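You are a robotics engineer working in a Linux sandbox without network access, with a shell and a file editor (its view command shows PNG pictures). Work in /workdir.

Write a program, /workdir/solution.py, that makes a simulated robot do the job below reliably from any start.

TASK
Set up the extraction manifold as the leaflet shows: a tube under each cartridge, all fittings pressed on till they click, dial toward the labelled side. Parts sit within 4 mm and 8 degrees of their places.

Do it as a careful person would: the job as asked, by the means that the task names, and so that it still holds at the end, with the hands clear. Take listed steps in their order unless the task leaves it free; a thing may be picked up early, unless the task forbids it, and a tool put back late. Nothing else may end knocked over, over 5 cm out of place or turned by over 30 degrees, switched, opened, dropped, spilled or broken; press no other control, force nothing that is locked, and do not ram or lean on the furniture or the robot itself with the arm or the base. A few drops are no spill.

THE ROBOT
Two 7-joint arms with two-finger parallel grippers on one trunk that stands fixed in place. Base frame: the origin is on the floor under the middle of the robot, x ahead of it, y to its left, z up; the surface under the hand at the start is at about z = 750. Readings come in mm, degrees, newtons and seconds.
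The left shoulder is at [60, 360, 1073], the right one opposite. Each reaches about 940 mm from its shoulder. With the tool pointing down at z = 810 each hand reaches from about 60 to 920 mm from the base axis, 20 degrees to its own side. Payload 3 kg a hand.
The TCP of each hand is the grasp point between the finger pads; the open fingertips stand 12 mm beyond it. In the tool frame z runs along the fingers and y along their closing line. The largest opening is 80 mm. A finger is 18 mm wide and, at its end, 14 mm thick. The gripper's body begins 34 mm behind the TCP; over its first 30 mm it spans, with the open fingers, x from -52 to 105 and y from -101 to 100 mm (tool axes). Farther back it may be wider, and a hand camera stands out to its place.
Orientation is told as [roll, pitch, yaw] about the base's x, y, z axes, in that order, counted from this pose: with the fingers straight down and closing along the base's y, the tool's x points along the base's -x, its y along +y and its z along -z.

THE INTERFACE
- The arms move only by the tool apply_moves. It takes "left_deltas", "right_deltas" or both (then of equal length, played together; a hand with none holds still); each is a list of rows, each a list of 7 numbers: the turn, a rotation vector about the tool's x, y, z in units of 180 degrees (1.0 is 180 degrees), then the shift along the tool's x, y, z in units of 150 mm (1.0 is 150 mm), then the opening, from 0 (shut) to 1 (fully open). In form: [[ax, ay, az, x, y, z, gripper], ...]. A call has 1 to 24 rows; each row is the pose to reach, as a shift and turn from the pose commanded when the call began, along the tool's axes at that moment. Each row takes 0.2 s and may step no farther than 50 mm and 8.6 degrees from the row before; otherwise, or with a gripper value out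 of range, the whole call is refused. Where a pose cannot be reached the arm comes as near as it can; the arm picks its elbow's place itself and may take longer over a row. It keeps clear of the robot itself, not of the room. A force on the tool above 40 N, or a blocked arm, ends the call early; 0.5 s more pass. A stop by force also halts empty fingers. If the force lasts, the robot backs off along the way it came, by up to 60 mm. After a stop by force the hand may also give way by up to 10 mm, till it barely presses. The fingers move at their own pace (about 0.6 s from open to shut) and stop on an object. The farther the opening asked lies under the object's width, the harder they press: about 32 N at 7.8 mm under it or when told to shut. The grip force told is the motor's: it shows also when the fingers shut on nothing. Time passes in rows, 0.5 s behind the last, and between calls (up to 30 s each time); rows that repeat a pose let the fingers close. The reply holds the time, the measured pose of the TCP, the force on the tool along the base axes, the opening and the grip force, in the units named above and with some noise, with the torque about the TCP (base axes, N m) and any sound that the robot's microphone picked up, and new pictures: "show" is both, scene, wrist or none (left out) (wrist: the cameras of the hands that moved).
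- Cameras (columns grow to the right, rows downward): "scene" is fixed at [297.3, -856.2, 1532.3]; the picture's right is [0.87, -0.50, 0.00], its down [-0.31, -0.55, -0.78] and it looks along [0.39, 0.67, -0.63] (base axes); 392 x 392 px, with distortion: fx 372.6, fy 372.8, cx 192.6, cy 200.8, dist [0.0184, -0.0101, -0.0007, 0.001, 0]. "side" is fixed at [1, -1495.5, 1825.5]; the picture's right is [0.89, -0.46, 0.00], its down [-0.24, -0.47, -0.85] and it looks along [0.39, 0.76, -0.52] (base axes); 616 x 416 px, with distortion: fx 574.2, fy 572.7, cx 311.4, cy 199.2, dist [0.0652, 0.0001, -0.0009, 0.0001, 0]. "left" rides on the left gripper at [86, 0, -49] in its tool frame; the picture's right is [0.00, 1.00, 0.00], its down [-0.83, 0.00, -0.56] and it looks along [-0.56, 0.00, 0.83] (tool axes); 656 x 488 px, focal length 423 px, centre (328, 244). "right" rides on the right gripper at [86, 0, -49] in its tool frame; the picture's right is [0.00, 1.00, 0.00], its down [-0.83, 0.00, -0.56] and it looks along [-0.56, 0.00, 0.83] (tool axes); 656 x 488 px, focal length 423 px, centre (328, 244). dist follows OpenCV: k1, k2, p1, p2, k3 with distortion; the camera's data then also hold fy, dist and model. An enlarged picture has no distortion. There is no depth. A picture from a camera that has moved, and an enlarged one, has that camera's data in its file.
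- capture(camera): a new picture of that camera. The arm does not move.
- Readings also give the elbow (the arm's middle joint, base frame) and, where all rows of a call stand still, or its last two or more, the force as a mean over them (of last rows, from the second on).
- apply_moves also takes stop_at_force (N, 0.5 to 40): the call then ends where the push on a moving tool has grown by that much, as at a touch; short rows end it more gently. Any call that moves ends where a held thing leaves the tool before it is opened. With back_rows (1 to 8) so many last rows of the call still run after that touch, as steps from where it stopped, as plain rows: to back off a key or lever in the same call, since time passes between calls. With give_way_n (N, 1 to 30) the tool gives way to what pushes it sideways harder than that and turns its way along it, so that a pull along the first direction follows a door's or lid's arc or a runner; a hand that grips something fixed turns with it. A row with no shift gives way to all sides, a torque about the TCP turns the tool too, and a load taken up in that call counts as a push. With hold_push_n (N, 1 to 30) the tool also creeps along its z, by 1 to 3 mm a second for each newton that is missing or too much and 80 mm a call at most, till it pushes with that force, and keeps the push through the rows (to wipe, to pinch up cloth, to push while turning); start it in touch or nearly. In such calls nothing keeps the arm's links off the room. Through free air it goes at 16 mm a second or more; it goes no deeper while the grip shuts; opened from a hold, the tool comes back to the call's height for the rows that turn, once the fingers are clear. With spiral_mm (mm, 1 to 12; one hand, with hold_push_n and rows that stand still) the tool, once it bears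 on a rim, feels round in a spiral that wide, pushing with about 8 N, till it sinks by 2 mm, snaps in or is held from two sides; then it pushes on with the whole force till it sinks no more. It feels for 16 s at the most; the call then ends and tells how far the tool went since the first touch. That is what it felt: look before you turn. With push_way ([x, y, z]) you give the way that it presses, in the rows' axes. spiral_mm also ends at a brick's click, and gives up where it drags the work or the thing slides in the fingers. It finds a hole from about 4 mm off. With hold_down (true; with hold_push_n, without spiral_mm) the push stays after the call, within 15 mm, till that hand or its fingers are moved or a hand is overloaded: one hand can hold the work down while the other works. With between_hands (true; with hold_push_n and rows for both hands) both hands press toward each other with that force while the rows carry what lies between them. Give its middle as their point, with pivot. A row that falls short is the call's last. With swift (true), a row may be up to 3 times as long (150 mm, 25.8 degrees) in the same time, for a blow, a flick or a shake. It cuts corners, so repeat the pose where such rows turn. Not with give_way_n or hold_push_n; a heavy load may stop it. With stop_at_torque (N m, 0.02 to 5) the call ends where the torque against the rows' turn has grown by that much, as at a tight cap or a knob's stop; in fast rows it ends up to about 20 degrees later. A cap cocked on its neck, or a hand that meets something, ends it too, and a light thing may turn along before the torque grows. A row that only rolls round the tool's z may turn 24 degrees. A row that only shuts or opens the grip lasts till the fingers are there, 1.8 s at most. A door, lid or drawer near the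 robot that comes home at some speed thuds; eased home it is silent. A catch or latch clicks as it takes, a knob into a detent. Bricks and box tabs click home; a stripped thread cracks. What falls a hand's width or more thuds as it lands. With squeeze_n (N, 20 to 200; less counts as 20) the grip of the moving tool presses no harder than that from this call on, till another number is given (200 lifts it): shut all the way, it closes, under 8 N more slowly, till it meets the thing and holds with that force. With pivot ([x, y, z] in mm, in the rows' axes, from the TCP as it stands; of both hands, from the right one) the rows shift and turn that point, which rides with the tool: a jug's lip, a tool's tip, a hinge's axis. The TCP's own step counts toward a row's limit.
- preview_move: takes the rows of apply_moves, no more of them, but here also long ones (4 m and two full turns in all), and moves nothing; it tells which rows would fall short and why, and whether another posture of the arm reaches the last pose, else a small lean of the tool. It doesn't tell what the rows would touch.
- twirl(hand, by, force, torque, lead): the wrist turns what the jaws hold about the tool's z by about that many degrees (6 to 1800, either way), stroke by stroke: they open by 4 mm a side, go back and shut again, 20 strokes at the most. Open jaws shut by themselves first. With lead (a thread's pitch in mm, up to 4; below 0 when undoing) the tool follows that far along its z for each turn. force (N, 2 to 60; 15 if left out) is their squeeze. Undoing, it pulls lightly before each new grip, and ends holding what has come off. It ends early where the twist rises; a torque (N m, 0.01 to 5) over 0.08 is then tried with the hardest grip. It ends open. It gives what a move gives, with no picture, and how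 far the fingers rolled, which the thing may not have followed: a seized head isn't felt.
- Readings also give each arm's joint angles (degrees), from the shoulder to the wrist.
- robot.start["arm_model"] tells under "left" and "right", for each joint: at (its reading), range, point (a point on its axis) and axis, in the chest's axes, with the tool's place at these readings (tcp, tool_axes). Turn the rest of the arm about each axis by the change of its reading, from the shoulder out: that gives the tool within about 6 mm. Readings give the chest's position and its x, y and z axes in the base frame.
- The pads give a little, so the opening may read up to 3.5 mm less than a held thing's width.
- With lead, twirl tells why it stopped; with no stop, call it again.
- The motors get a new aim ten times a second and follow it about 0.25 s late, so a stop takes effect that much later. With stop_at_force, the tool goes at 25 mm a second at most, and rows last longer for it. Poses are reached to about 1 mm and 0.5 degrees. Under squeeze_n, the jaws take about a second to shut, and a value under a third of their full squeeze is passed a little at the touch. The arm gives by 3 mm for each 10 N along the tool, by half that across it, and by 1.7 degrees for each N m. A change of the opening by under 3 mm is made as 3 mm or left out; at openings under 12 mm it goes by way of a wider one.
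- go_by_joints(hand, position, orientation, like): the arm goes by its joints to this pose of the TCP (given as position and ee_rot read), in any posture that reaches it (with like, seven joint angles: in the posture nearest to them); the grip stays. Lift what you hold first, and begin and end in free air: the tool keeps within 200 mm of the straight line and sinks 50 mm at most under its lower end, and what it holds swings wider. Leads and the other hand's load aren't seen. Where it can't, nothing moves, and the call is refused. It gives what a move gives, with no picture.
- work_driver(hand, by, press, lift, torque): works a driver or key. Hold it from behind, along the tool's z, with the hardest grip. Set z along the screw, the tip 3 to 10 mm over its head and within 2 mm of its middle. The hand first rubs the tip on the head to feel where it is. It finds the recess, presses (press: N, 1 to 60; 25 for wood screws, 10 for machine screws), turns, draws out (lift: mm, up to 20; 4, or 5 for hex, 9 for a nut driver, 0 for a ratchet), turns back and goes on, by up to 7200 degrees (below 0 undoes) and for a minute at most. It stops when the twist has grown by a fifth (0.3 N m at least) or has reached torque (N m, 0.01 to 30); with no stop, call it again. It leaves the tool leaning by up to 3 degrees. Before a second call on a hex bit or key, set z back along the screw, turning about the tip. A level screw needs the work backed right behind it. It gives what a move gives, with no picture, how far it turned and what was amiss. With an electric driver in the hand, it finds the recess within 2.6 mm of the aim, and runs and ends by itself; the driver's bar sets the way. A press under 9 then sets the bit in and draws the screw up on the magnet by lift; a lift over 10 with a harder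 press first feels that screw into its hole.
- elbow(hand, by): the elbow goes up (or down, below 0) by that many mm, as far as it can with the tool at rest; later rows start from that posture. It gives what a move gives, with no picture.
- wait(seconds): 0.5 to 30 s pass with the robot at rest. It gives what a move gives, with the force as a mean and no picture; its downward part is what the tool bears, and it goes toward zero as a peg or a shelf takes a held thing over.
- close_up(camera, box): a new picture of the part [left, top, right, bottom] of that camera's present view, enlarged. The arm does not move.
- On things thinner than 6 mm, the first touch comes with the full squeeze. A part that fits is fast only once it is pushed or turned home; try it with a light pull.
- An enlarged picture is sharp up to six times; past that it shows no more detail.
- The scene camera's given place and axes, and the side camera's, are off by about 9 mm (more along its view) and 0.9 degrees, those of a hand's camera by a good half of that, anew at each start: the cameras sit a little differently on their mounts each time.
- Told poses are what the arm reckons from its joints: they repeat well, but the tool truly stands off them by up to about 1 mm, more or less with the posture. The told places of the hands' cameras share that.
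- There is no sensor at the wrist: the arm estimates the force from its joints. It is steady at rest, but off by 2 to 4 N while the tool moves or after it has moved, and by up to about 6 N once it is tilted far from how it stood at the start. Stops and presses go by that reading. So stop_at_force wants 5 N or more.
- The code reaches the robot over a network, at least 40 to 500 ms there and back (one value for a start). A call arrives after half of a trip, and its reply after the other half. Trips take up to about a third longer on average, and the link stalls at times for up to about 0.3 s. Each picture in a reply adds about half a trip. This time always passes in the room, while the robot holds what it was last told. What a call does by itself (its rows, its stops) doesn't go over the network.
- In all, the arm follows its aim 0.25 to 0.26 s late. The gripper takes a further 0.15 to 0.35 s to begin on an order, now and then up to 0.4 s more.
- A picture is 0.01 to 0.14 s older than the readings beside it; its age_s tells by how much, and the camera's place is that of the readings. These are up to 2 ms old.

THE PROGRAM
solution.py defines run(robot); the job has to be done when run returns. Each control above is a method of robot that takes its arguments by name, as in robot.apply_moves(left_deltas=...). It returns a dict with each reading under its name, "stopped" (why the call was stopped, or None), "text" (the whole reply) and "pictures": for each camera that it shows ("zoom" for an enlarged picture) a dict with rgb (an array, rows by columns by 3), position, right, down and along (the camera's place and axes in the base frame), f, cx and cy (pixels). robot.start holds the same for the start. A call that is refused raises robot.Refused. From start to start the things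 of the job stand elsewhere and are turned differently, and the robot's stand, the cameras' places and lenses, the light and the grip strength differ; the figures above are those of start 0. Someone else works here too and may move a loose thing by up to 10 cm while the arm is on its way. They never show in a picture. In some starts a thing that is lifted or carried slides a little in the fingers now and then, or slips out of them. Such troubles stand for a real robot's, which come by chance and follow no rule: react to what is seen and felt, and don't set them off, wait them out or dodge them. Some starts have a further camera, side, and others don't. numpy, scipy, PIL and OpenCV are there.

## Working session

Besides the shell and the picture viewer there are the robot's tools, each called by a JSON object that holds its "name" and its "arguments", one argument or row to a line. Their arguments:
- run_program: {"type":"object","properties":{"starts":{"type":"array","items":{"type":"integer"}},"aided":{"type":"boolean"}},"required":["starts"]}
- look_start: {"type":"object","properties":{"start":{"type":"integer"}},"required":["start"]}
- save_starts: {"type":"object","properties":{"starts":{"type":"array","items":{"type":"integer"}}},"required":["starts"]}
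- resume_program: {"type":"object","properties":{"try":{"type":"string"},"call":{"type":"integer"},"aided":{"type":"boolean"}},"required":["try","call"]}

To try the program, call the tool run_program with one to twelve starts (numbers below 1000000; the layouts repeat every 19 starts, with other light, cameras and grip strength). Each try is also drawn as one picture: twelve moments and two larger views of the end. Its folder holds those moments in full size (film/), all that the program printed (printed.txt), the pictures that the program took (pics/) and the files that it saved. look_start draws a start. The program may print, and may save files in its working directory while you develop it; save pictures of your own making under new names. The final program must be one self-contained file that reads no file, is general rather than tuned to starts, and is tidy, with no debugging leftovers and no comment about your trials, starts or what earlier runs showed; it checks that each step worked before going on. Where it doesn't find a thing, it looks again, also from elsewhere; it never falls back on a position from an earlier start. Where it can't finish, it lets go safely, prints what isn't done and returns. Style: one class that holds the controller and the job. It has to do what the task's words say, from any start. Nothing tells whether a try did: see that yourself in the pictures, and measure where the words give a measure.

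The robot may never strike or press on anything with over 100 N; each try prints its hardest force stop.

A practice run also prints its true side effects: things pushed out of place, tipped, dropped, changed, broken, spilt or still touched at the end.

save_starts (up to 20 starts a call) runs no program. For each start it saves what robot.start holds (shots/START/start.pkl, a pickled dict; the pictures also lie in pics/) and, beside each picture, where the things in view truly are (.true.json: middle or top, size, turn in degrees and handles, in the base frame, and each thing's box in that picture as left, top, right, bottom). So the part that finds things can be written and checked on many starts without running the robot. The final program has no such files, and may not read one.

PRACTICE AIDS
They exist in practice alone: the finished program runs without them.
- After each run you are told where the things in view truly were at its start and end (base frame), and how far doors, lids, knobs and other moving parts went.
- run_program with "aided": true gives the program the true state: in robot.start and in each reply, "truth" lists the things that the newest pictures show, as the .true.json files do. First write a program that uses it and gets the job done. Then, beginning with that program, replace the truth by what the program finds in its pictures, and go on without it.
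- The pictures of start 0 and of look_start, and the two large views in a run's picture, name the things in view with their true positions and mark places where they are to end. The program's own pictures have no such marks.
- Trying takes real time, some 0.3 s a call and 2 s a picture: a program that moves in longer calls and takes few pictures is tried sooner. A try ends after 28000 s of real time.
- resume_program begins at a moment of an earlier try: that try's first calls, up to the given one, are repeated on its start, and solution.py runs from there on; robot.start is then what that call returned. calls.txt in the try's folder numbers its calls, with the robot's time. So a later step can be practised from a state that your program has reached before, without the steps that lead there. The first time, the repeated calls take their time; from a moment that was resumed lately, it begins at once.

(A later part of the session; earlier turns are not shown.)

```bash
cd /workdir && cat src/b_vision.py
```

```text
# ---------------------------------------------------------------- pictures

def project(view, points):
    local = (points - view.pose[:3, 3]) @ view.pose[:3, :3]
    return local[..., :2] / np.maximum(local[..., 2:], 1) * view.focal + view.centre


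def at_height(view, pixels, z):
    """Where the rays through the pixels meet the level z."""
    flat = (np.asarray(pixels, float) - view.centre) / view.focal
    rays = np.concatenate([flat, np.ones_like(flat[..., :1])], -1) @ view.pose[:3, :3].T
    return view.pose[:3, 3] + rays * (z - view.pose[2, 3]) / rays[..., 2:]


def inside(view, pixels, margin=3):
    return ((pixels > margin) & (pixels < np.array(view.rgb.shape[1::-1]) - 1 - margin)).all(-1)


def sample(image, pixels):
    return cv2.remap(image, pixels.astype(np.float32), None, cv2.INTER_LINEAR, borderMode=cv2.BORDER_REPLICATE)


def balanced(rgb, white):
    """The picture without the camera's cast and exposure."""
    image = cv2.GaussianBlur(rgb.astype(np.float32), (0, 0), 0.7) / np.float32(white)
    return image / np.percentile(image[::4, ::4], 70)


def tints(colours):
    """Blueness, greenness and brightness."""
    red, green, blue = np.moveaxis(colours, -1, 0)
    total = red + green + blue + 0.15
    return np.stack([(blue - red) / total, (green - (red + blue) / 2) / total, 0.15 * np.log(total / 3.15)], -1)


def speckle_matches(views, search, step):
    """Pixels of the same bench speckles in each pair of views."""
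    half, size = int(14 / step), int(700 / step)
    corner = np.mean([at_height(view, view.centre, BENCH) for view in views], 0) - [350, 350, 0]
    grid = corner + step * np.dstack([*np.indices((size, size)), np.zeros((size, size))])
    maps = []
    for view in views:
        pixels = project(view, grid)
        fingers = (pixels[..., 1] > 360) & (np.abs(pixels[..., 0] - view.centre[0]) > 140)
        grey = np.log(sample(view.rgb, pixels).astype(np.float32).mean(2) + 5)
        detail = cv2.GaussianBlur(grey, (0, 0), 0.9 / step) - cv2.GaussianBlur(grey, (0, 0), 3.5 / step)
        seen = cv2.erode((inside(view, pixels) & ~fingers).astype(np.uint8), np.ones((2 * half + 7,) * 2))
        maps.append((np.clip(detail, -0.08, 0.08), seen))
    matches, wide = [], half + search
    for (first, (one, seen)), (second, (other, also_seen)) in itertools.combinations(zip(views, maps), 2):
        pairs = []
        for i, j in itertools.product(range(wide, size - wide - 1, 2 * half), repeat=2):
            patch = one[i - half:i + half + 1, j - half:j + half + 1]
            if not (seen[i, j] and also_seen[i, j]) or np.mean(np.abs(patch) > 0.079) > 0.08:
                continue
            score = cv2.matchTemplate(other[i - wide:i + wide + 1, j - wide:j + wide + 1], patch, cv2.TM_CCOEFF_NORMED)
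            k, m = np.unravel_index(score.argmax(), score.shape)
            if score[k, m] > 0.55 and 0 < min(k, m) and max(k, m) < 2 * search:
                shift = [k + summit(*score[k - 1:k + 2, m]) - search, m + summit(*score[k, m - 1:m + 2]) - search, 0]
                pairs.append([project(first, grid[i, j]), project(second, grid[i, j] + step * np.array(shift))])
        if len(pairs) > 4:
            matches.append((first, second, np.array(pairs)))
    return matches


def summit(before, peak, after):
    return np.clip((after - before) / (2 * (2 * peak - before - after) + 1e-9), -0.5, 0.5)


def pad_edges(views, mount, widest):
    """Points on the straight edges of the open pads (tool frame), and their pixels and pixel normals."""
    marks = np.array([[(6.75, y, 11.3), (0.61, 0, 0.79)] for y in np.arange(43, 48.5)]
                     + [[(9, 49, z), (0.55, 0.84, 0)] for z in range(-3, 9, 2)])
    points, outward = np.vstack([marks, marks * [1, -1, 1]]).transpose(1, 0, 2)
    steady = SimpleNamespace(pose=CAMERA @ mount, focal=views[0].focal, centre=views[0].centre,
                             image=np.mean([view.image for view in views], 0))
    change, seen = np.tile(-TINTS[NAMES.index('dark')], (len(points), 1)), points
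    for reach in (widest, 1):
        shifts, clear, _ = edge_shifts(steady, seen, outward, change, reach)
        seen = seen + shifts[:, None] * outward
    pixels = project(steady, seen)
    kept = (clear > 0.15) & inside(views[0], pixels, 5)
    return points[kept], pixels[kept], unit(project(steady, seen + outward) - pixels)[kept]


def camera_mount(views):
    """How the camera truly sits on its hand: all views must agree on the bench's speckles and on the pads.

    The pads' span tells its depth best, but is not believed where the speckles tell a quite different one.
    """
    def misses(error, any_span):
        for view in views:
            view.pose = view.told @ twist(error)
        apart = [at_height(first, pairs[:, 0], BENCH) - at_height(second, pairs[:, 1], BENCH)
                 for first, second, pairs in matches]
        on_hand = SimpleNamespace(pose=CAMERA @ twist(error), focal=views[0].focal, centre=views[0].centre)
        spread = points * [1, 1 + any_span * error[6] / 100, 1]
        beside = np.repeat(((project(on_hand, spread) - pixels) * normals).sum(1), 40)
        return np.concatenate([each[:, :2].ravel() for each in apart] + [beside, error / [10, 10, 10, 1, 1, 1, 10]])

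    def solve(scale=0.7, any_span=False):
        found = least_squares(misses, error, loss='cauchy', f_scale=scale, args=(any_span,)).x
        misses(found, any_span)
        return found

    error, (points, pixels, normals) = np.zeros(7), (np.zeros((0, size)) for size in (3, 2, 2))
    for search, step, scales in ((26, 1.0, (6, 3, 1.5, 0.7)), (10, 1.0, (3, 1.5)), (5, 0.7, (1.5, 0.7))):
        matches = speckle_matches(views, search, step)
        for scale in scales:
            error = solve(scale)
        points, pixels, normals = pad_edges(views, twist(error), 2 + 0.7 * scales[0])
    return twist(solve(any_span=abs(solve(any_span=True)[2] - solve()[2]) > 2.5))


@functools.lru_cache(maxsize=None)
def edge_points(kind):
    """Rows of point, direction, rod radius and solid along all the edges that a shape can show."""
    rows = []
    for index, (colour, is_rod, pose, half) in enumerate(SHAPES[kind]):
        if NAMES[colour] == 'glass':
            continue
        step, marks = max(1.0, half.max() / 12), []
        for axis in (2,) if is_rod else range(3):
            along = np.eye(3)[axis]
            count = int(2 * (half[axis] - 0.7) / step)
            spots = (np.arange(count) - (count - 1) / 2) * step
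            if is_rod:
                marks += [(spot * along, along, side * half[0]) for spot in spots for side in (-1, 1)]
            else:
                corners = [half * np.roll([0, a, b], axis) for a, b in itertools.product((-1, 1), repeat=2)]
                marks += [(corner + spot * along, along, 0) for spot in spots for corner in corners]
        if is_rod:
            for angle in np.linspace(0, 2 * np.pi, int(np.clip(4 * half[0], 12, 40)), endpoint=False):
                marks += [(half * [np.cos(angle), np.sin(angle), side], [-np.sin(angle), np.cos(angle), 0], 0)
                          for side in (-1, 1)]
        rows += [[*carry(pose, point), *pose[:3, :3] @ way, radius, index] for point, way, radius in marks]
    if kind == 'stopcock':  # where the white barrel comes out of the body
        round_barrel = np.linspace(0, 2 * np.pi, 28, endpoint=False)
        y, z = 4.15 * np.cos(round_barrel), 17 + 4.15 * np.sin(round_barrel)
        for side in (-1, 1):
            seam = np.c_[side * np.sqrt(5.8 ** 2 - y ** 2), y, z]
            rows += np.c_[seam, unit(np.gradient(seam, axis=0)), np.zeros((len(seam), 2))].tolist()
    return np.array(rows)


def outline(kind, pose, view, others):
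    """The edges that the thing shows in the view: points, their normals, and the change of tint across them."""
    eye, rows = view.pose[:3, 3], edge_points(kind)
    points, way, radius, own = carry(pose, rows[:, :3]), rows[:, 3:6] @ pose[:3, :3].T, rows[:, 6:7], rows[:, 7]
    toward = eye - points - way * ((eye - points) * way).sum(1, keepdims=True)
    lean = np.clip(radius / (norm(toward, axis=1, keepdims=True) + 1e-9), -1, 1)
    points = points + radius * (lean * unit(toward) + np.sqrt(1 - lean ** 2) * np.cross(way, unit(toward)))
    shown = inside(view, project(view, points), 6) & (np.abs((unit(points - eye) * way).sum(1)) < 0.98)
    points, way, own = points[shown], way[shown], own[shown]
    normals = unit(np.cross(way, points - eye))
    solids = stack(moved(pose, SHAPES[kind]) + others)
    (before, near), (after, far) = (cast(solids, eye, points + side * 0.35 * normals) for side in (-1, 1))
    colours = np.append(solids.colour, NAMES.index('bench'))
    behind = np.where(before == own, far, near) - norm(points - eye, axis=1)
    kept = ((before == own) != (after == own)) & (behind > -2) & ((colours[before] != colours[after]) | (behind > 4))
    return points[kept], normals[kept], (TINTS[colours[after]] - TINTS[colours[before]])[kept]


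def edge_shifts(view, points, normals, change, reach):
    """How far along its normal each edge truly lies, how clear it is there, and its pixel's size."""
    pixel = norm(points - view.pose[:3, 3], axis=1) / view.focal
    step = np.maximum(reach / 8, 0.6 * pixel)
    shifts = np.arange(-12, 13) * step[:, None]
    profile = sample(view.image, project(view, points[:, None] + shifts[..., None] * normals[:, None]))
    mean = profile.mean(1, keepdims=True)
    evenly = 10 * tints(mean + (profile - mean) / 10)  # linear in the colours, so that blur doesn't shift an edge
    slope = 3.76 * ndimage.gaussian_filter1d(evenly, 1.5, axis=1, order=1, mode='nearest')
    size = (change ** 2).sum(1, keepdims=True)
    clear = np.where(size > 0, np.einsum('nkc,nc->nk', slope, change) / (size + 1e-9), np.abs(slope[..., 2]) / 0.04)
    away = shifts / np.maximum(reach, 1.5 * pixel)[:, None]
    rank = np.where(np.abs(away) <= 1, clear * (1 - 0.4 * away ** 2), -9)
    row, best = np.arange(len(points)), rank.argmax(1)
    before, peak, after = (clear[row, best + k] for k in (-1, 0, 1))
    clearness = np.clip(peak, 0, 1) * (peak >= np.maximum(before, after))
    return shifts[row, best] + step * summit(before, peak, after), clearness, pixel


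def in_the_way(kind, pose, view, others):
    """Those other solids that may hide the thing or lie behind it."""
    if not others:
        return []
    eye, solids, points = view.pose[:3, 3], stack(others), carry(pose, edge_points(kind)[::5, :3])
    rays = unit(points - eye)
    spread = norm(np.cross(rays[:, None], solids.middle - eye), axis=2).min(0)
    return list(itertools.compress(others, spread < norm(solids.half, axis=1) + 10))


def dial_proof(pose, view, others):
    """Up to 1 where the gauge's face in sight is as light or as dark as it should be; down to -1 where not."""
    eye = view.pose[:3, 3]
    facing = unit(carry(pose, (0, 0, 45)) - eye) @ pose[:3, 0]
    points = carry(pose, [(-9 * np.sign(facing), y, 45 + z) for y, z in itertools.product((-10, -5, 5, 10), repeat=2)])
    unhidden = cast(stack(view.hand + others), eye, points)[1] > norm(points - eye, axis=1)
    shown = inside(view, project(view, points)) & unhidden
    light = sample(view.image, project(view, points)[None])[0].mean(1)
    return facing * np.mean(np.clip((light - 0.52) / 0.2, -1, 1) * shown)


def fit(kind, pose, views, others, slack, reaches=(4, 2, 1.2, 1.2), axes=None):
    """Moves the shape onto its edges in the views; gives its pose and the share of edges that it met.

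    `slack` is how far it may shift along and turn about `axes` (if left out: level ones at its mark, x along
    a lying thing); a seventh number is how far it may spin about its pivot, as a stopcock always may.
    The gauge is faced about if its dial is on the other side.
    """
    pivot, slack = PIVOTS.get(kind, frame()), np.r_[slack, 30 * (kind == 'stopcock')][:7]
    if axes is None:
        axes = frame(*(pose @ SHAPES[kind][0][2])[:3, 3], heading(pose[:3, 2]))
    hiding = [in_the_way(kind, pose, view, view.hand + others) for view in views]
    first, step, stiff = inv(axes) @ pose, np.zeros(7), np.diag(1 / np.maximum(slack, 1e-4) ** 2)
    for reach in reaches:
        if kind == 'gauge' and sum(dial_proof(pose, view, solids) for view, solids in zip(views, hiding)) < -0.15:
            first, pose, step[6] = first @ frame(yaw=180), pose @ frame(yaw=180), -step[6]
        found = []
        for view, solids in zip(views, hiding):
            points, normals, change = outline(kind, pose, view, solids)
            if len(points):
                found.append((points, normals, change.any(1), *edge_shifts(view, points, normals, change, reach)))
        if sum(len(each[0]) for each in found) < 15:
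            return pose, 0.0
        points, normals, coloured, shifts, clear, pixel = map(np.concatenate, zip(*found))
        spin = np.cross(points - (pose @ pivot)[:3, 3], normals) @ (pose @ pivot)[:3, 2]
        points, normals = carry(inv(axes), points) - step[:3], normals @ axes[:3, :3]
        lever, worth = np.c_[normals, np.radians(np.c_[np.cross(points, normals), spin])], np.where(coloured, 1, 0.3)
        weight = worth * np.minimum(clear / 0.4, 1) ** 2 / (0.12 + 0.5 * pixel) ** 2
        weight *= min(1, 5 * len(found) / worth.sum())
        scale, change = np.maximum(reach / 3, 0.7 * pixel), np.zeros(7)
        for wider in (3, 1.5, 1, 1):
            robust = weight / (1 + ((shifts - lever @ change) / (wider * scale)) ** 2) ** 2
            change = np.linalg.solve(lever.T * robust @ lever + stiff, lever.T * robust @ shifts - stiff @ step)
        step += change
        pose = axes @ twist(step) @ first @ pivot @ frame(yaw=step[6]) @ inv(pivot)
    leeway = np.maximum(reach / 2.5 + 0.3, 1.3 * pixel)
    met = np.minimum(clear / 0.3, 1) * np.exp(-((shifts - lever @ change) / leeway) ** 2)
    return pose, float(met @ worth / (worth.sum() + 8))


def faint_proof(kind, pose, view, others):
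    """How many more of the faint edges of a stopcock's handle, or of a cartridge's ends, are there than are wanting."""
    points, normals, change = outline(kind, pose, view, in_the_way(kind, pose, view, view.hand + others))
    faint = norm(carry(inv(pose), points)[:, :2], axis=1) > 6.3 if kind == 'stopcock' else ~change.any(1)
    if not faint.any():
        return 0
    shifts, clear, _ = edge_shifts(view, points[faint], normals[faint], change[faint], 1)
    return (np.minimum(clear / 0.3, 1) * np.exp(-(shifts / 0.8) ** 2) - 0.45).sum()


def best_fit(kind, poses, views, others, *how):
    """The best of the fits from several poses; in doubt, the one that is turned like the first."""
    def merit(each):
        faint = kind in ('stopcock', 'cartridge')
        proofs = [faint_proof(kind, each[0], view, others) for view in views] if faint else 0
        return each[1] + np.mean(proofs) / 100 - gap(each[0], poses[0])[1] / 9000

    fits = [fit(kind, pose, views, others, *how) for pose in poses]
    return max(fits, key=merit) if len(fits) > 1 else fits[0]


def accounted_for(view, pixels, colour, known):
    """Whether one of the known solids shows that colour at each of the pixels."""
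    solids = stack(view.hand + known)
    met, _ = cast(solids, view.pose[:3, 3], at_height(view, pixels, BENCH))
    return (met >= 0) & (solids.colour[met] == colour)


def spots(view, colour, known):
    """The middles of the unknown patches of a colour, and of their halves, with their areas in pixels."""
    tint, wanted = tints(view.image)[..., :2], np.float32(TINTS[colour, :2])
    along, across = np.moveaxis(tint @ np.array([wanted, [-wanted[1], wanted[0]]]).T, -1, 0)
    mask = (along > 0.42 * wanted @ wanted) & (np.abs(across) < 0.45 * along)
    explained, some = np.zeros_like(mask), 3 * np.argwhere(mask[::3, ::3])
    explained[tuple(some.T)] = accounted_for(view, some[:, ::-1], colour, known)
    mask &= ~ndimage.maximum_filter(explained, 7)
    mask = cv2.morphologyEx(mask.astype(np.uint8), cv2.MORPH_OPEN, np.ones((2, 2)))
    labels, _ = ndimage.label(cv2.morphologyEx(mask, cv2.MORPH_CLOSE, np.ones((3, 3))))
    for pixels in ndimage.value_indices(labels, ignore_value=0).values():
        pixels = np.array(pixels[::-1], float).T
        if len(pixels) >= 25:
            offsets = pixels - pixels.mean(0)
            side = offsets @ np.linalg.eigh(offsets.T @ offsets)[1][:, 1] > 0
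            yield from ((part.mean(0), len(part)) for part in (pixels, pixels[side], pixels[~side]))


def mark_areas(kind, poses, view):
    """How many pixels the thing's mark would fill at each of the poses."""
    _, is_rod, place, half = SHAPES[kind][0]
    sight = (inv(poses @ place) @ view.pose[:, 3])[:, :3]
    facing = np.abs(unit(sight))
    if is_rod:
        area = np.pi * half[0] ** 2 * facing[:, 2] + 4 * half[0] * half[2] * norm(facing[:, :2], axis=1)
    else:
        area = 4 * facing @ (half.prod() / half)
    return area * (view.focal / norm(sight, axis=1)) ** 2


@functools.lru_cache(maxsize=None)
def core_points(kind):
    """Points inside a shape's solids, and the tints that they should show."""
    shape = [solid for solid in SHAPES[kind] if NAMES[solid[0]] != 'glass']
    points = [carry(pose, np.outer((-0.75, -0.25, 0.25, 0.75), half * ((0, 0, 1) if is_rod else 1)))
              for _, is_rod, pose, half in shape]
    return np.vstack(points), np.repeat(TINTS[[solid[0] for solid in shape]], 4, 0)


def likeness(kind, poses, view):
    """A quick measure, up to 1, of how well the colours in the view suit the thing at each of the poses."""
    points, wanted = core_points(kind)
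    pixels = project(view, points @ poses[:, :3, :3].transpose(0, 2, 1) + poses[:, None, :3, 3])
    apart = norm(tints(sample(view.image, pixels)) - wanted, axis=2)
    worth = np.where(wanted.any(1), 1, 0.3)
    return (np.maximum(0, 1 - apart / 0.22) * inside(view, pixels)) @ worth / worth.sum()


def spun(kind, pose, step=60):
    """The pose and, for a stopcock, those with its handle elsewhere."""
    return [pose @ frame(yaw=spin) for spin in range(0, 360, step if kind == 'stopcock' else 360)]


def twins(kind, pose, step=60):
    """The pose and those that look much like it: with the handle elsewhere, or end for end."""
    mark = frame(*(pose @ SHAPES[kind][0][2])[:3, 3])
    ends = [pose, mark @ frame(yaw=180) @ inv(mark) @ pose] if kind == 'lid' or not upright(pose) else [pose]
    return [each for end in ends for each in spun(kind, end, step)]
```

View /workdir/v.png

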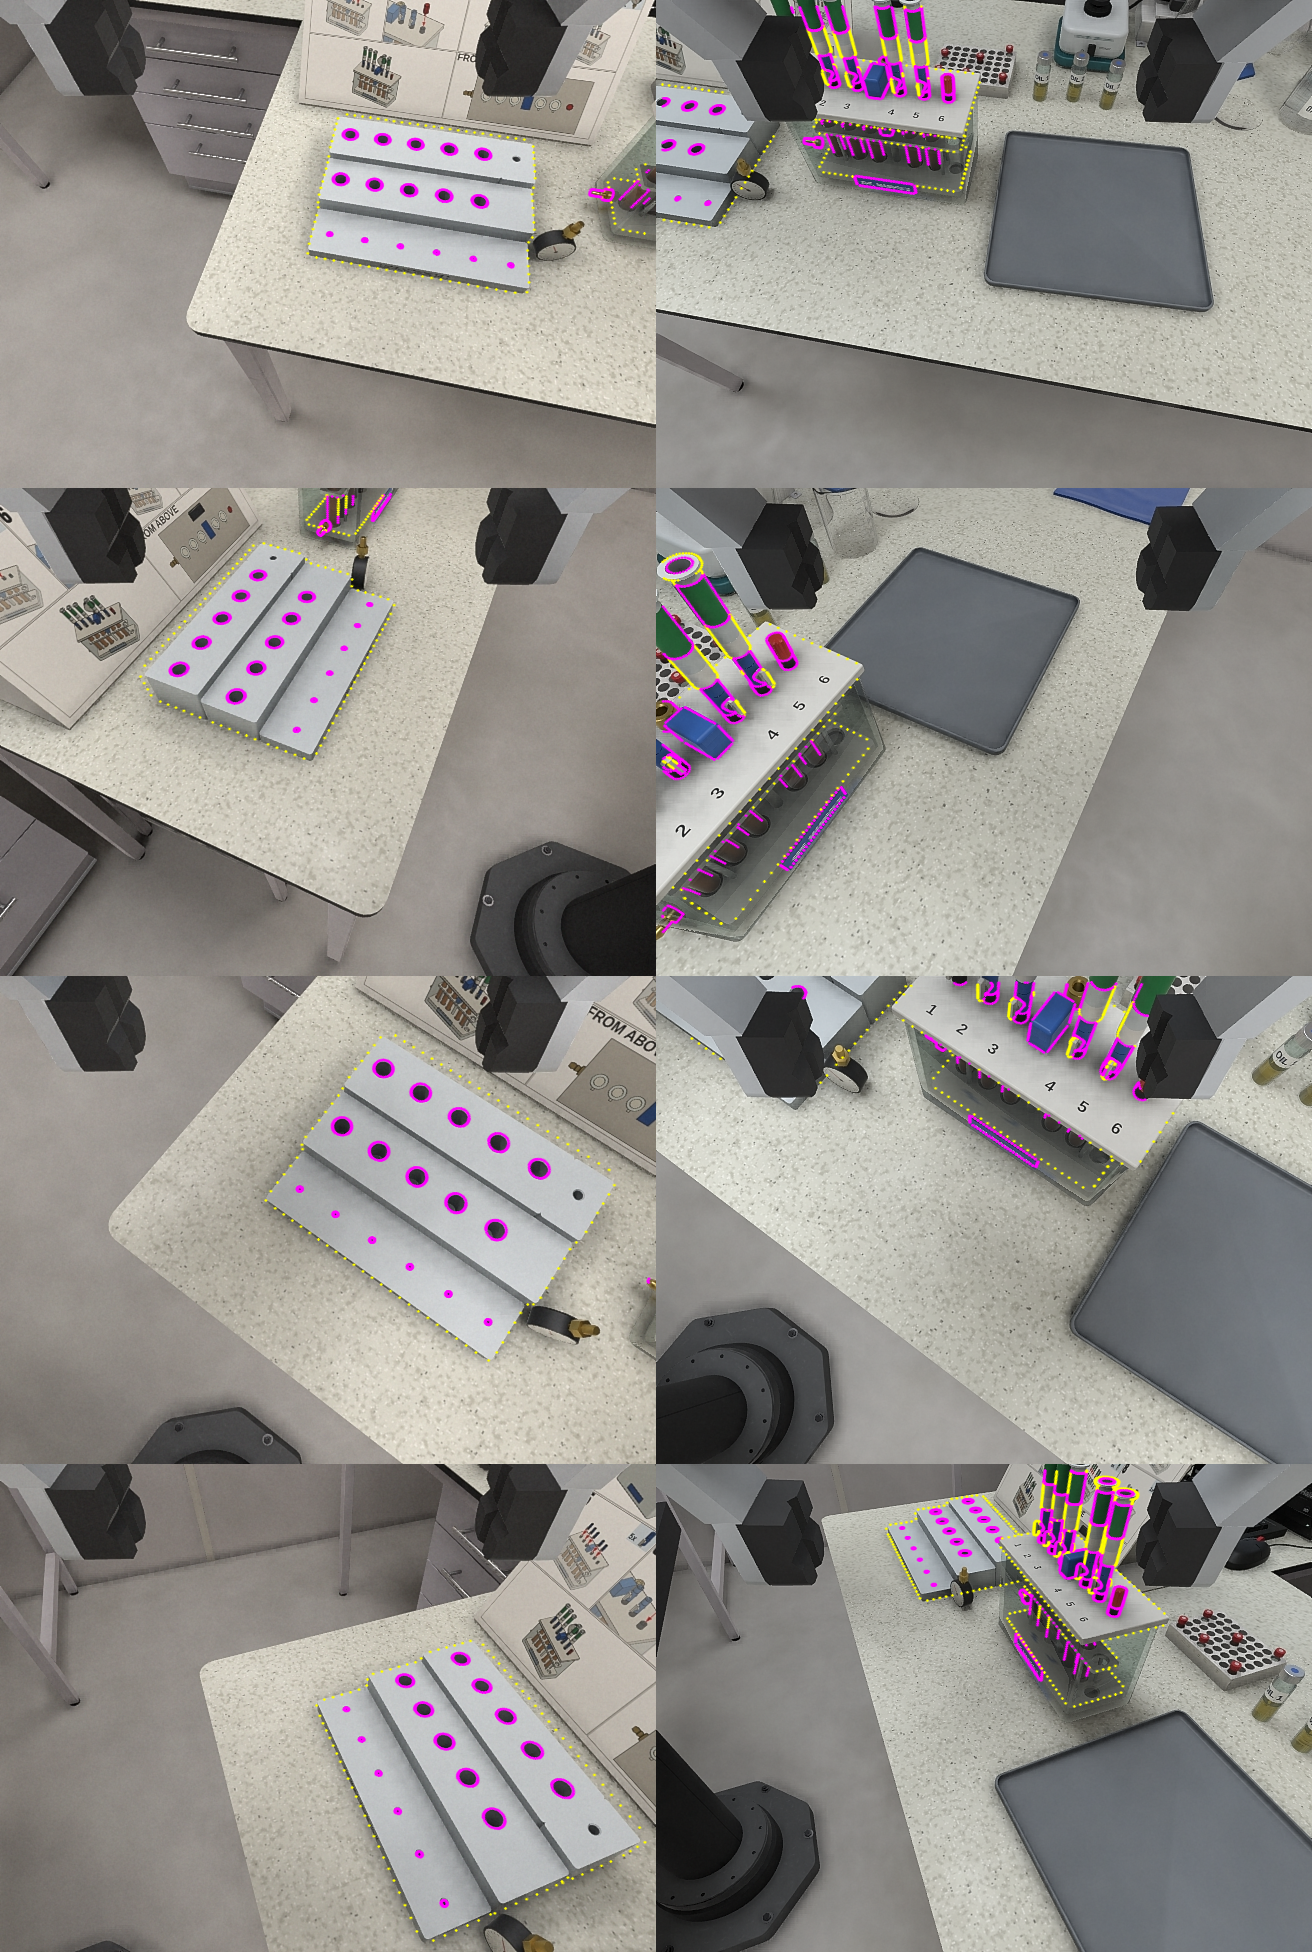

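```bash
cd /workdir && cat src/f_plan.py && sed -n 1,110p src/d_class.py
```

```text
    # ---- planning

    def feasible(self, hand, tools, costs, openings, solids, lift, ways=0):
        """Yields those tool poses that the open hand can come to, go their way from and rise from, the likeliest first.

        Each comes as its index, its cost, and that cost with the want of room round the hand added.
        """
        arm, count = self.arms[hand], len(tools)
        openings, ways = np.broadcast_to(openings, count), np.broadcast_to(ways, (count, 3))
        joints, reached = postures(arm, tools)
        failures = sum(norm((tools - spent)[:, :3] * [40, 40, 40, 1], axis=(1, 2)) < 15 for spent in self.spent)
        reached, costs = reached & (failures < 2), costs + 1.5 * failures
        for nearby in (tools @ frame(z=-60), raised(tools, lift + 15)):
            if reached.any():
                reached[reached] = nearest_postures(arm, nearby[reached], joints[reached])[1]
        costs, (places, axes, _) = np.where(reached, costs + strain(arm, joints), np.inf), chain(arm, joints)
        for k in np.argsort(costs)[:np.isfinite(costs).sum()]:
            room, back = 9, -tools[k, :3, 2]
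            for shift in (0 * back, 20 * back, 60 * back, (0, 0, 15), (0, 0, lift + 15), ways[k])[:5 + ways[k].any()]:
                if room >= 2.5:
                    room = room_at(frame(*shift) @ tools[k], places[k] + shift, axes[k],
                                   hand_balls(openings[k]), solids, room)
            if room >= 2.5:
                yield k, costs[k], costs[k] + ((9 - room) / 6.5) ** 2

    def grips(self, hand, name, start, to_stand, lift):
        """The grips by which the hand can take a thing at `start`, or the one that it has, with their costs."""
        kind, (holder, held), usable = kind_of(name), self.things[name], {}
        if holder in HANDS:  # to be stood up, its tip must be in the camera's sight
            fit_for_it = holder == hand and not (to_stand and held[0, 2] > 0.5)
            return [(grip(inv(held), self.state[hand + '_opening'] + 1, 0), 0)] if fit_for_it else []
        ways = standing_grips(kind) if upright(start) else lying_grips(kind, start, to_stand)
        solids, body = self.obstacles([name]), cover(SHAPES[kind], 6, -1)
        found = self.feasible(hand, np.array([start @ way.take for way in ways]), np.array([way.cost for way in ways]),
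                              [way.opening for way in ways], solids, lift)
        for k, _, cost in sorted(found, key=lambda each: each[2]):
            swing = untwist(ways[k].take @ inv(ways[k].held))  # as the jaws shut
            passed = [start @ twist(swing * share) for share in (0.5, 1) if norm(swing) >= 1]
            if all(room_around(pose, body, solids, 2) > 1.5 for pose in passed):
                alike = ways[k].held[2] if kind in ROUND else ways[k].held  # a round thing can be turned as need be
                usable.setdefault((alike.round(2) + 0).tobytes(), (ways[k], cost + 0.2 * (hand != self.working)))
        return list(usable.values())

    def transfer(self, name, start, host, seats, depth, costs=0, act=None, ways=0):
        """The best hand and grip that take a thing from `start` to one of the seats on the host, if any do."""
        solids, best = self.obstacles([name]), None
        goals, costs = self.pose(host) @ np.array(seats), np.broadcast_to(costs, len(seats))
        ways = np.broadcast_to(ways, (len(seats), 3))
        lift = RACK_DEPTH.get(kind_of(name), 10) if self.things[name][0] == 'rack' else 10
        leaning = (kind_of(name), host) == ('cartridge', 'rack') and depth > 0  # its flange might catch on the pads
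        play = PLAY + 8 * leaning
        for hand in HANDS:
            usable = self.grips(hand, name, start, upright(goals[0]), lift)
            pairs = list(itertools.product(usable[:1000 // len(goals) + 3], range(len(goals))))
            if not pairs:
                continue
            found = self.feasible(hand, np.array([goals[goal] @ way.held for (way, _), goal in pairs]),
                                  np.array([cost + costs[goal] for (_, cost), goal in pairs]),
                                  [round(way.width) + play for (way, _), _ in pairs], solids, depth,
                                  [ways[goal] for _, goal in pairs])
            for tried, (k, least, cost) in enumerate(found):
                if best and least + tried / 100 >= best.cost:
                    break
                (way, _), goal = pairs[k]
                eye = (raised(goals[goal] @ way.held, depth + 4) @ CAMERA)[:3, 3]
                watched = carry(goals[goal], [(0, 0, depth + height) for height in (4, 14, 24)])
                cost += 2 * np.mean(cast(solids, eye, watched)[1] < norm(watched - eye, axis=1) - 8)
                if not best or cost < best.cost:
                    best = SimpleNamespace(name=name, hand=hand, grip=way, host=host, seat=seats[goal],
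                                           depth=depth, lift=lift, cost=cost, act=act or self.put, way=ways[goal])
        return best

    def to_seat(self, name, start, step):
        """The move that does a step of the leaflet."""
        kind, host, seat, depth = step
        spins = range(0, 360, 15 if kind in ROUND else 360)
        if upright(start) and kind_of(name) == kind:
            return self.transfer(name, start, host, [seat @ frame(yaw=spin) for spin in spins], depth)

    def free_holes(self, kind, step=15):
        taken = [self.things[other][1][:2, 3] for other in self.held_by('rack')]
        return np.array([seat @ frame(yaw=spin) for seat in RACK_SEATS.get(kind, ()) for spin in range(0, 360, step)
                         if all(norm(seat[:2, 3] - place) > 12 for place in taken)]).reshape(-1, 4, 4)

    def to_rack(self, name, start, _):
        """The move that stands a thing in a free hole of the rack, as near to the tank as may be."""
        holder, now = self.things[name]
        seats = self.free_holes(kind_of(name))
        seats = seats[seats[:, 1, 3] < (now[1, 3] - 20 if holder == 'rack' else np.inf)]
        if len(seats):
            return self.transfer(name, start, 'rack', seats, RACK_DEPTH[kind_of(name)], seats[:, 1, 3] / 100)

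    def cost_among(self, things, name, start, step):
        """What a step would cost if these were the things."""
        known, self.things = self.things, things
        move, self.things = self.to_seat(name, start, step), known
        return move.cost if move else np.inf

    def turned(self, name, start, step, things=None):
        """The move that turns a thing in its hole, all or part of the way, so that it can be taken for the step."""
        kind, rack = kind_of(name), self.pose('rack')
        if self.things[name][0] != 'rack' or kind in ROUND:
            return None
        hole = min(RACK_SEATS[kind], key=lambda seat: gap(rack @ seat, start)[0])
        seats = [hole @ frame(yaw=spin) for spin in range(0, 360, 30)]
        costs = [self.cost_among(things or self.things, name, rack @ seat, step) for seat in seats]
        holds = [{(hand, way.held.tobytes()) for hand in HANDS
                  for way, _ in self.grips(hand, name, rack @ seat, True, 10)} for seat in seats]
        for _ in range(2):
            costs = [min([cost] + [later + 10 for later, theirs in zip(costs, holds) if mine & theirs])
                     for cost, mine in zip(costs, holds)]
        move = self.transfer(name, start, 'rack', seats, RACK_DEPTH[kind], costs)
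        return move if move and gap(rack @ move.seat, start)[1] > 10 else None

    def to_bench(self, name, start, _):
        """The move that lays a lying thing down elsewhere, where it can be taken for standing up."""
        kind, solids, rack = kind_of(name), self.obstacles([name]), self.pose('rack')
        if self.things[name][0] in HANDS:
            start = self.taken_at @ self.things[name][1]
        if upright(start) or kind not in LYING:
            return None
        flat = min((frame(yaw=heading(start[:3, 2])) @ stance for stance in LYING[kind]),
                   key=lambda pose: gap(pose, start)[1])
        if kind != 'gauge':
            flat = flat @ frame(yaw=heading((inv(flat) @ start)[:3, 0]))
        flat[:2, 3] -= (flat @ SHAPES[kind][0][2])[:2, 3]
        body, way = cover(SHAPES[kind], 10, -1), lying_grips(kind, raised(flat, BENCH), True)[0]
        spots = (frame(-80, y, 0, yaw) @ flat for y in range(-270, 300, 45) for yaw in range(0, 360, 30))
        seats = np.array([seat for seat in spots if room_around(rack @ seat, body, solids, 25) >= 25]).reshape(-1, 4, 4)
        holes, costs = self.free_holes(kind), np.full(len(seats), np.inf)
        for hand in HANDS if len(seats) and len(holes) else ():
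            standing = self.feasible(hand, rack @ holes @ way.held, holes[:, 1, 3] / 200, way.opening, solids, 10)
            for _, _, later in itertools.islice(standing, 1):
                far = np.abs(seats[:, 1, 3]) / 500
                for k, _, cost in self.feasible(hand, rack @ seats @ way.take, far, way.opening, solids, 10):
                    costs[k] = min(costs[k], cost + later)
        if np.isfinite(costs).any():
            return self.transfer(name, start, 'rack', seats[np.isfinite(costs)], 0, costs[np.isfinite(costs)])

    def swept(self, name, start, _):
        """The move that pushes a lying thing toward the open, with a tube or a cartridge for a stick."""
        def cramped(point):
            room = room_around(frame(*point[:2], BENCH + 6), np.array([[0, 0, 0, -1e-6]]), solids, 60)
            return 60 - room + max(0, carry(inv(rack), point)[0] + 60)

        sticks = [other for other in self.held_by(self.working) or self.held_by('rack') if kind_of(other) in STICKS]
        if upright(start) or not sticks or self.things[name][0]:
            return None
        solids, rack, pushes = self.obstacles([name]), self.pose('rack'), []
        shaft = np.array([[0, 0, height, 8.0] for height in range(12, 80, 6)])
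        now = cramped(carry(start, (0, 0, GRIP[kind_of(name)][3] / 2)))
        for begin, way, outcome in strokes(kind_of(name), start):
            room = min(room_around(frame(*way * share) @ begin, shaft, solids, 6) for share in np.linspace(0, 1, 7))
            if room >= 2 and cramped(outcome) < now - 4:
                pushes.append((cramped(outcome) / 8 - room / 4, begin, way))
        pushes = [(cost, inv(rack) @ begin @ frame(yaw=spin), way)
                  for cost, begin, way in sorted(pushes, key=lambda push: push[0])[:8] for spin in range(0, 360, 30)]
        sticks.sort(key=lambda other: (STICKS.index(kind_of(other)), -self.pose(other)[1, 3]))
        for stick in sticks if pushes else ():
            (costs, seats, ways), act = zip(*pushes), functools.partial(self.sweep, name)
            move = self.transfer(stick, self.pose(stick), 'rack', seats, 0, costs, act, ways)
            if move:
                return move

    def near_tank(self):
        """Where the tank is to stand: as it does, or just so much nearer as to be off the leaflet and in reach."""
        rack, tank = self.pose('rack'), self.pose('tank')
        tank = frame(*rack[:2, 0] * min(0, DEEPEST - (inv(rack) @ tank)[0, 3])) @ tank
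        socket = carry(tank, (37, 0, 0))[:2]
        inward = min((arm.shoulder - socket for arm in self.arms.values()), key=norm)
        return frame(*unit(inward) * max(0, norm(inward) - REACH)) @ tank

    def choose(self, names, step):
        """The best move for one of these things: the step itself, a stop on the way, or clearing a neighbour away."""
        lying = [name for name in self.held_by(None) if not upright(self.pose(name))]
        nearby = [name for name in lying if name not in names
                  and any(gap(self.pose(name), self.pose(other))[0] < 200 for other in names if other in lying)]
        for these, how in ((names, self.to_seat), (names, self.to_rack), (names, self.turned), (names, self.to_bench),
                           (names, self.swept), (nearby, self.to_rack), (nearby, self.to_bench)):
            for name in these:
                move = how(name, self.pose(name), step)
                if move:
                    return move

    def make_room(self, step):
        """Before the tank is built on: the move that clears away what lies beside it, or that draws it nearer."""
        place = self.near_tank()
        walls = stack(moved(place, SHAPES['tank']))
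        beside = [name for name in self.held_by(None) if not upright(self.pose(name))
                  and room_around(self.pose(name), cover(SHAPES[kind_of(name)], 10, -1), walls, 65) < 65]
        move = self.choose(beside, step)
        if not move and gap(place, self.pose('tank'))[0] > 5:
            return self.transfer('tank', self.pose('tank'), 'rack', [inv(self.pose('rack')) @ place], 0, act=self.draw)
        return move

    def gauge_turned(self):
        """Before the lid is in the way: the move that turns the gauge, if it couldn't be taken as it is at the end."""
        for name in (name for name in self.held_by('rack') if kind_of(name) == 'gauge'):
            later = {other: self.things[other] for other in ('rack', 'tank', name)}
            for number, (kind, host, seat, _) in enumerate(STEPS[:-1]):
                holder = host if host in STANDING else f'stopcock {host}'
                later[f'{kind} {number}' if kind in NEEDED else kind] = holder, seat
            if self.cost_among(later, name, self.pose(name), STEPS[-1]) > 3:
                return self.turned(name, self.pose(name), STEPS[-1], later)

    def plan(self, step):
        """The next move toward a step. What the hand holds comes first; one stick is kept while it may be needed."""
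        kind, held = step[0], self.held_by(self.working)
        if 'rack' not in self.things or 'tank' not in self.things:
            raise RuntimeError('the rack and the tank are not both to be seen')
        wanted = sorted((name for name in self.held_by(None) + self.held_by('rack') if kind_of(name) == kind),
                        key=lambda name: gap(self.pose(name), self.pose('tank'))[0])
        lying = [name for name in wanted if not upright(self.pose(name))]
        move = self.make_room(step) if kind == 'carrier' else self.gauge_turned() if kind == 'lid' else None
        if lying and kind in STICKS and len(wanted) - len(lying) + len(held) < 2:
            move = self.choose(lying, step)
        move = move or self.choose(held if kind in map(kind_of, held) else wanted, step)
        if held and not (move and move.name in held):
            move = self.choose(held, step)
        if not move:
            raise RuntimeError(f'no {kind} can be reached' if wanted or held else f'no {kind} is to be seen')
        return move
# ---------------------------------------------------------------- the job

# Where the cameras look from and at, left hand and right hand together.
OVERVIEWS = ((((380, 150, 1170), (600, 150)), ((380, -420, 1170), (620, -420))),
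             (((520, 400, 1110), (590, 130)), ((520, -190, 1110), (600, -450))),
             (((560, 110, 1130), (600, 110)), ((560, -310, 1130), (600, -310))),
             (((520, -60, 1110), (590, 160)), ((500, -600, 1110), (590, -330))),
             (((400, 90, 1000), (540, 90)), ((390, -280, 1000), (560, -280))))
PARKING = {'left': frame(250, 660, 1100) @ DOWN, 'right': frame(250, -680, 1100) @ DOWN}

MOST_MOVES, MOST_SETBACKS = 40, 7  # for one step
SQUEEZE = 33  # newtons: enough to press a fitting home, and easy on a cartridge's thin wall
SWING_ROOM = 140  # how far over the tallest thing the TCP stays in a long swing by the joints
EDGE = -140  # where the bench ends in front of the rack
DEEPEST = 150  # how far behind the rack's first row the tank may stand, to leave the hand room before the leaflet
REACH = 738  # how far from its shoulder a hand can hold the gauge, clear of the cartridges

NEEDED = {'tube': 5, 'cartridge': 5, 'stopcock': 5, 'plug': 1, 'gauge': 1}
STANDING = {'rack': [frame(z=BENCH, yaw=yaw) for yaw in range(-30, 31, 3)],
            'tank': [frame(z=BENCH, yaw=yaw) for yaw in range(-45, 46, 3)],
            'lid': [frame(z=BENCH + 4, yaw=yaw) for yaw in range(0, 360, 6)],
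            'carrier': [frame(z=BENCH + 4, yaw=yaw) for yaw in range(-90, 90, 10)]}
LYING = {'stopcock': [frame(z=6, pitch=90) @ frame(yaw=spin) for spin in (102, -102)],
         'cartridge': [frame(z=7.25, pitch=87.55)], 'plug': [frame(z=6, pitch=90)], 'tube': [frame(z=8, pitch=90)],
         'gauge': [frame(z=9, pitch=90) @ frame(yaw=spin) for spin in (0, 180)]}

# How far a fit may shift a thing (x, y, z) and turn it (about x, y, z), and the shares of its edges that it must meet.
UPRIGHT = np.array([20, 20, 0.2, 0.05, 0.05, 10])
SEATED = np.array([2, 2, 1.5, 1, 1, 20])
LOOSE = np.array([10, 10, 1, 3, 3, 20])
FLAT = np.array([10, 10, 0.2, 1.5, 1.5, 20])
IN_JAWS = np.array([0.4, 0.3, 1.5, 0.5, 2, 3])
SLID = np.array([5, 0.3, 5, 0.5, 15, 10])
NEAR_MOUTH = np.array([2, 2, 0.5, 0.05, 0.05, 0.3])
OFF_MOUTH = np.array([4, 4, 2, 0.05, 0.05, 0.3])
LABEL_BELOW = np.array([2, 0.1, 0.1, 0.05, 0.05, 0.3])
IN_ROW = np.array([0.05, 2, 3, 0.3, 0.05, 0.05])
ASKEW = np.array([10, 10, 6, 8, 8, 15])
ROLL = 6  # of the gauge's round case between the pads
FAINT, SEEN, CLEAR, SURE, FIRM, EXACT = 0.2, 0.3, 0.42, 0.48, 0.62, 0.7

# The leaflet's steps: what goes on or into what, its seat there, and how far under the mouth that seat lies.
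# A number stands for the thing that was placed in that step.
STEPS = [('carrier', 'tank', frame(z=8), 114),
         *(('tube', 'carrier', frame(y=y, z=4), 59) for y in PLACES[:5]),
         ('lid', 'tank', frame(z=113), 9),
         *(('stopcock', 'lid', frame(y=y, z=20), 8) for y in PLACES[:5]),
         ('plug', 'lid', frame(y=PLACES[5], z=20), 8),
         *(('cartridge', step, frame(z=29), 8) for step in range(7, 12)),
         ('gauge', 'lid', frame(37, z=21), 10)]
FITTINGS = ('stopcock', 'plug', 'cartridge', 'gauge')
RACK_DEPTH = {'stopcock': 8, 'plug': 8, 'cartridge': 29.5, 'tube': 40, 'gauge': 10}


def kind_of(name):
    return name.rstrip(' 0123456789')


class ManifoldJob:
    """Drives the robot, keeps track of where things are, and builds up the manifold."""

    def __init__(self, robot):
        self.robot, self.state = robot, robot.start
        self.arms = {hand: self.read_arm(robot.start['arm_model'][hand]) for hand in HANDS}
        self.opening = dict.fromkeys(HANDS, 80.0)
        self.mount = dict.fromkeys(HANDS, frame())
        self.white = {}
        self.things = {}  # name: (what holds it, its pose there)
        self.placed = {}  # step: name
        self.working = 'right'
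        self.surveys = 0
        self.spent = []  # tool poses that are better not tried again
        self.doubted = []  # poses at which a close look showed nothing
        self.attempt = self.taken_at = self.in_trouble = self.clicked = None

    # ---- what is where

    def read_arm(self, model):
        chest, tool = frame(*self.state['chest position']), frame(*model['tcp'])
        chest[:3, :3], tool[:3, :3] = (Rotation.from_matrix(np.transpose(axes)).as_matrix()
                                       for axes in (self.state['chest axes'], model['tool_axes']))
        low, high = np.transpose(model['range']) + [[4], [-4]]
        low[3] = 45  # an elbow any straighter gains no reach
        point = np.array(model['point'])
        shoulder, other_shoulder = carry(chest, [point[0], point[0] * (1, -1, 1)])[:, :2]
        return SimpleNamespace(chest=chest, tool=tool, point=point, axis=unit(np.array(model['axis'])),
                               at=np.array(model['at']), low=low, high=high,
                               shoulder=shoulder, other_shoulder=other_shoulder)

    def joints(self, hand):
        return np.array(self.state[hand + '_joint angles'], float)

    def pose(self, name):
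        if name is None:
            return frame()
        if name in HANDS:
            return frame(*self.state[name + '_position'], *self.state[name + '_ee_rot'][::-1]) @ DOWN
        holder, pose = self.things[name]
        return self.pose(holder) @ pose

    def note(self, name, pose, holder=None):
        self.things[name] = holder, inv(self.pose(holder)) @ pose

    def base(self, name):
        """The lowest thing of the stack that a thing is part of."""
        holder = self.things[name][0]
        return self.base(holder) if holder in self.things else name

    def shift(self, name, pose):
        """Notes that a thing has moved, and its whole stack with it."""
```

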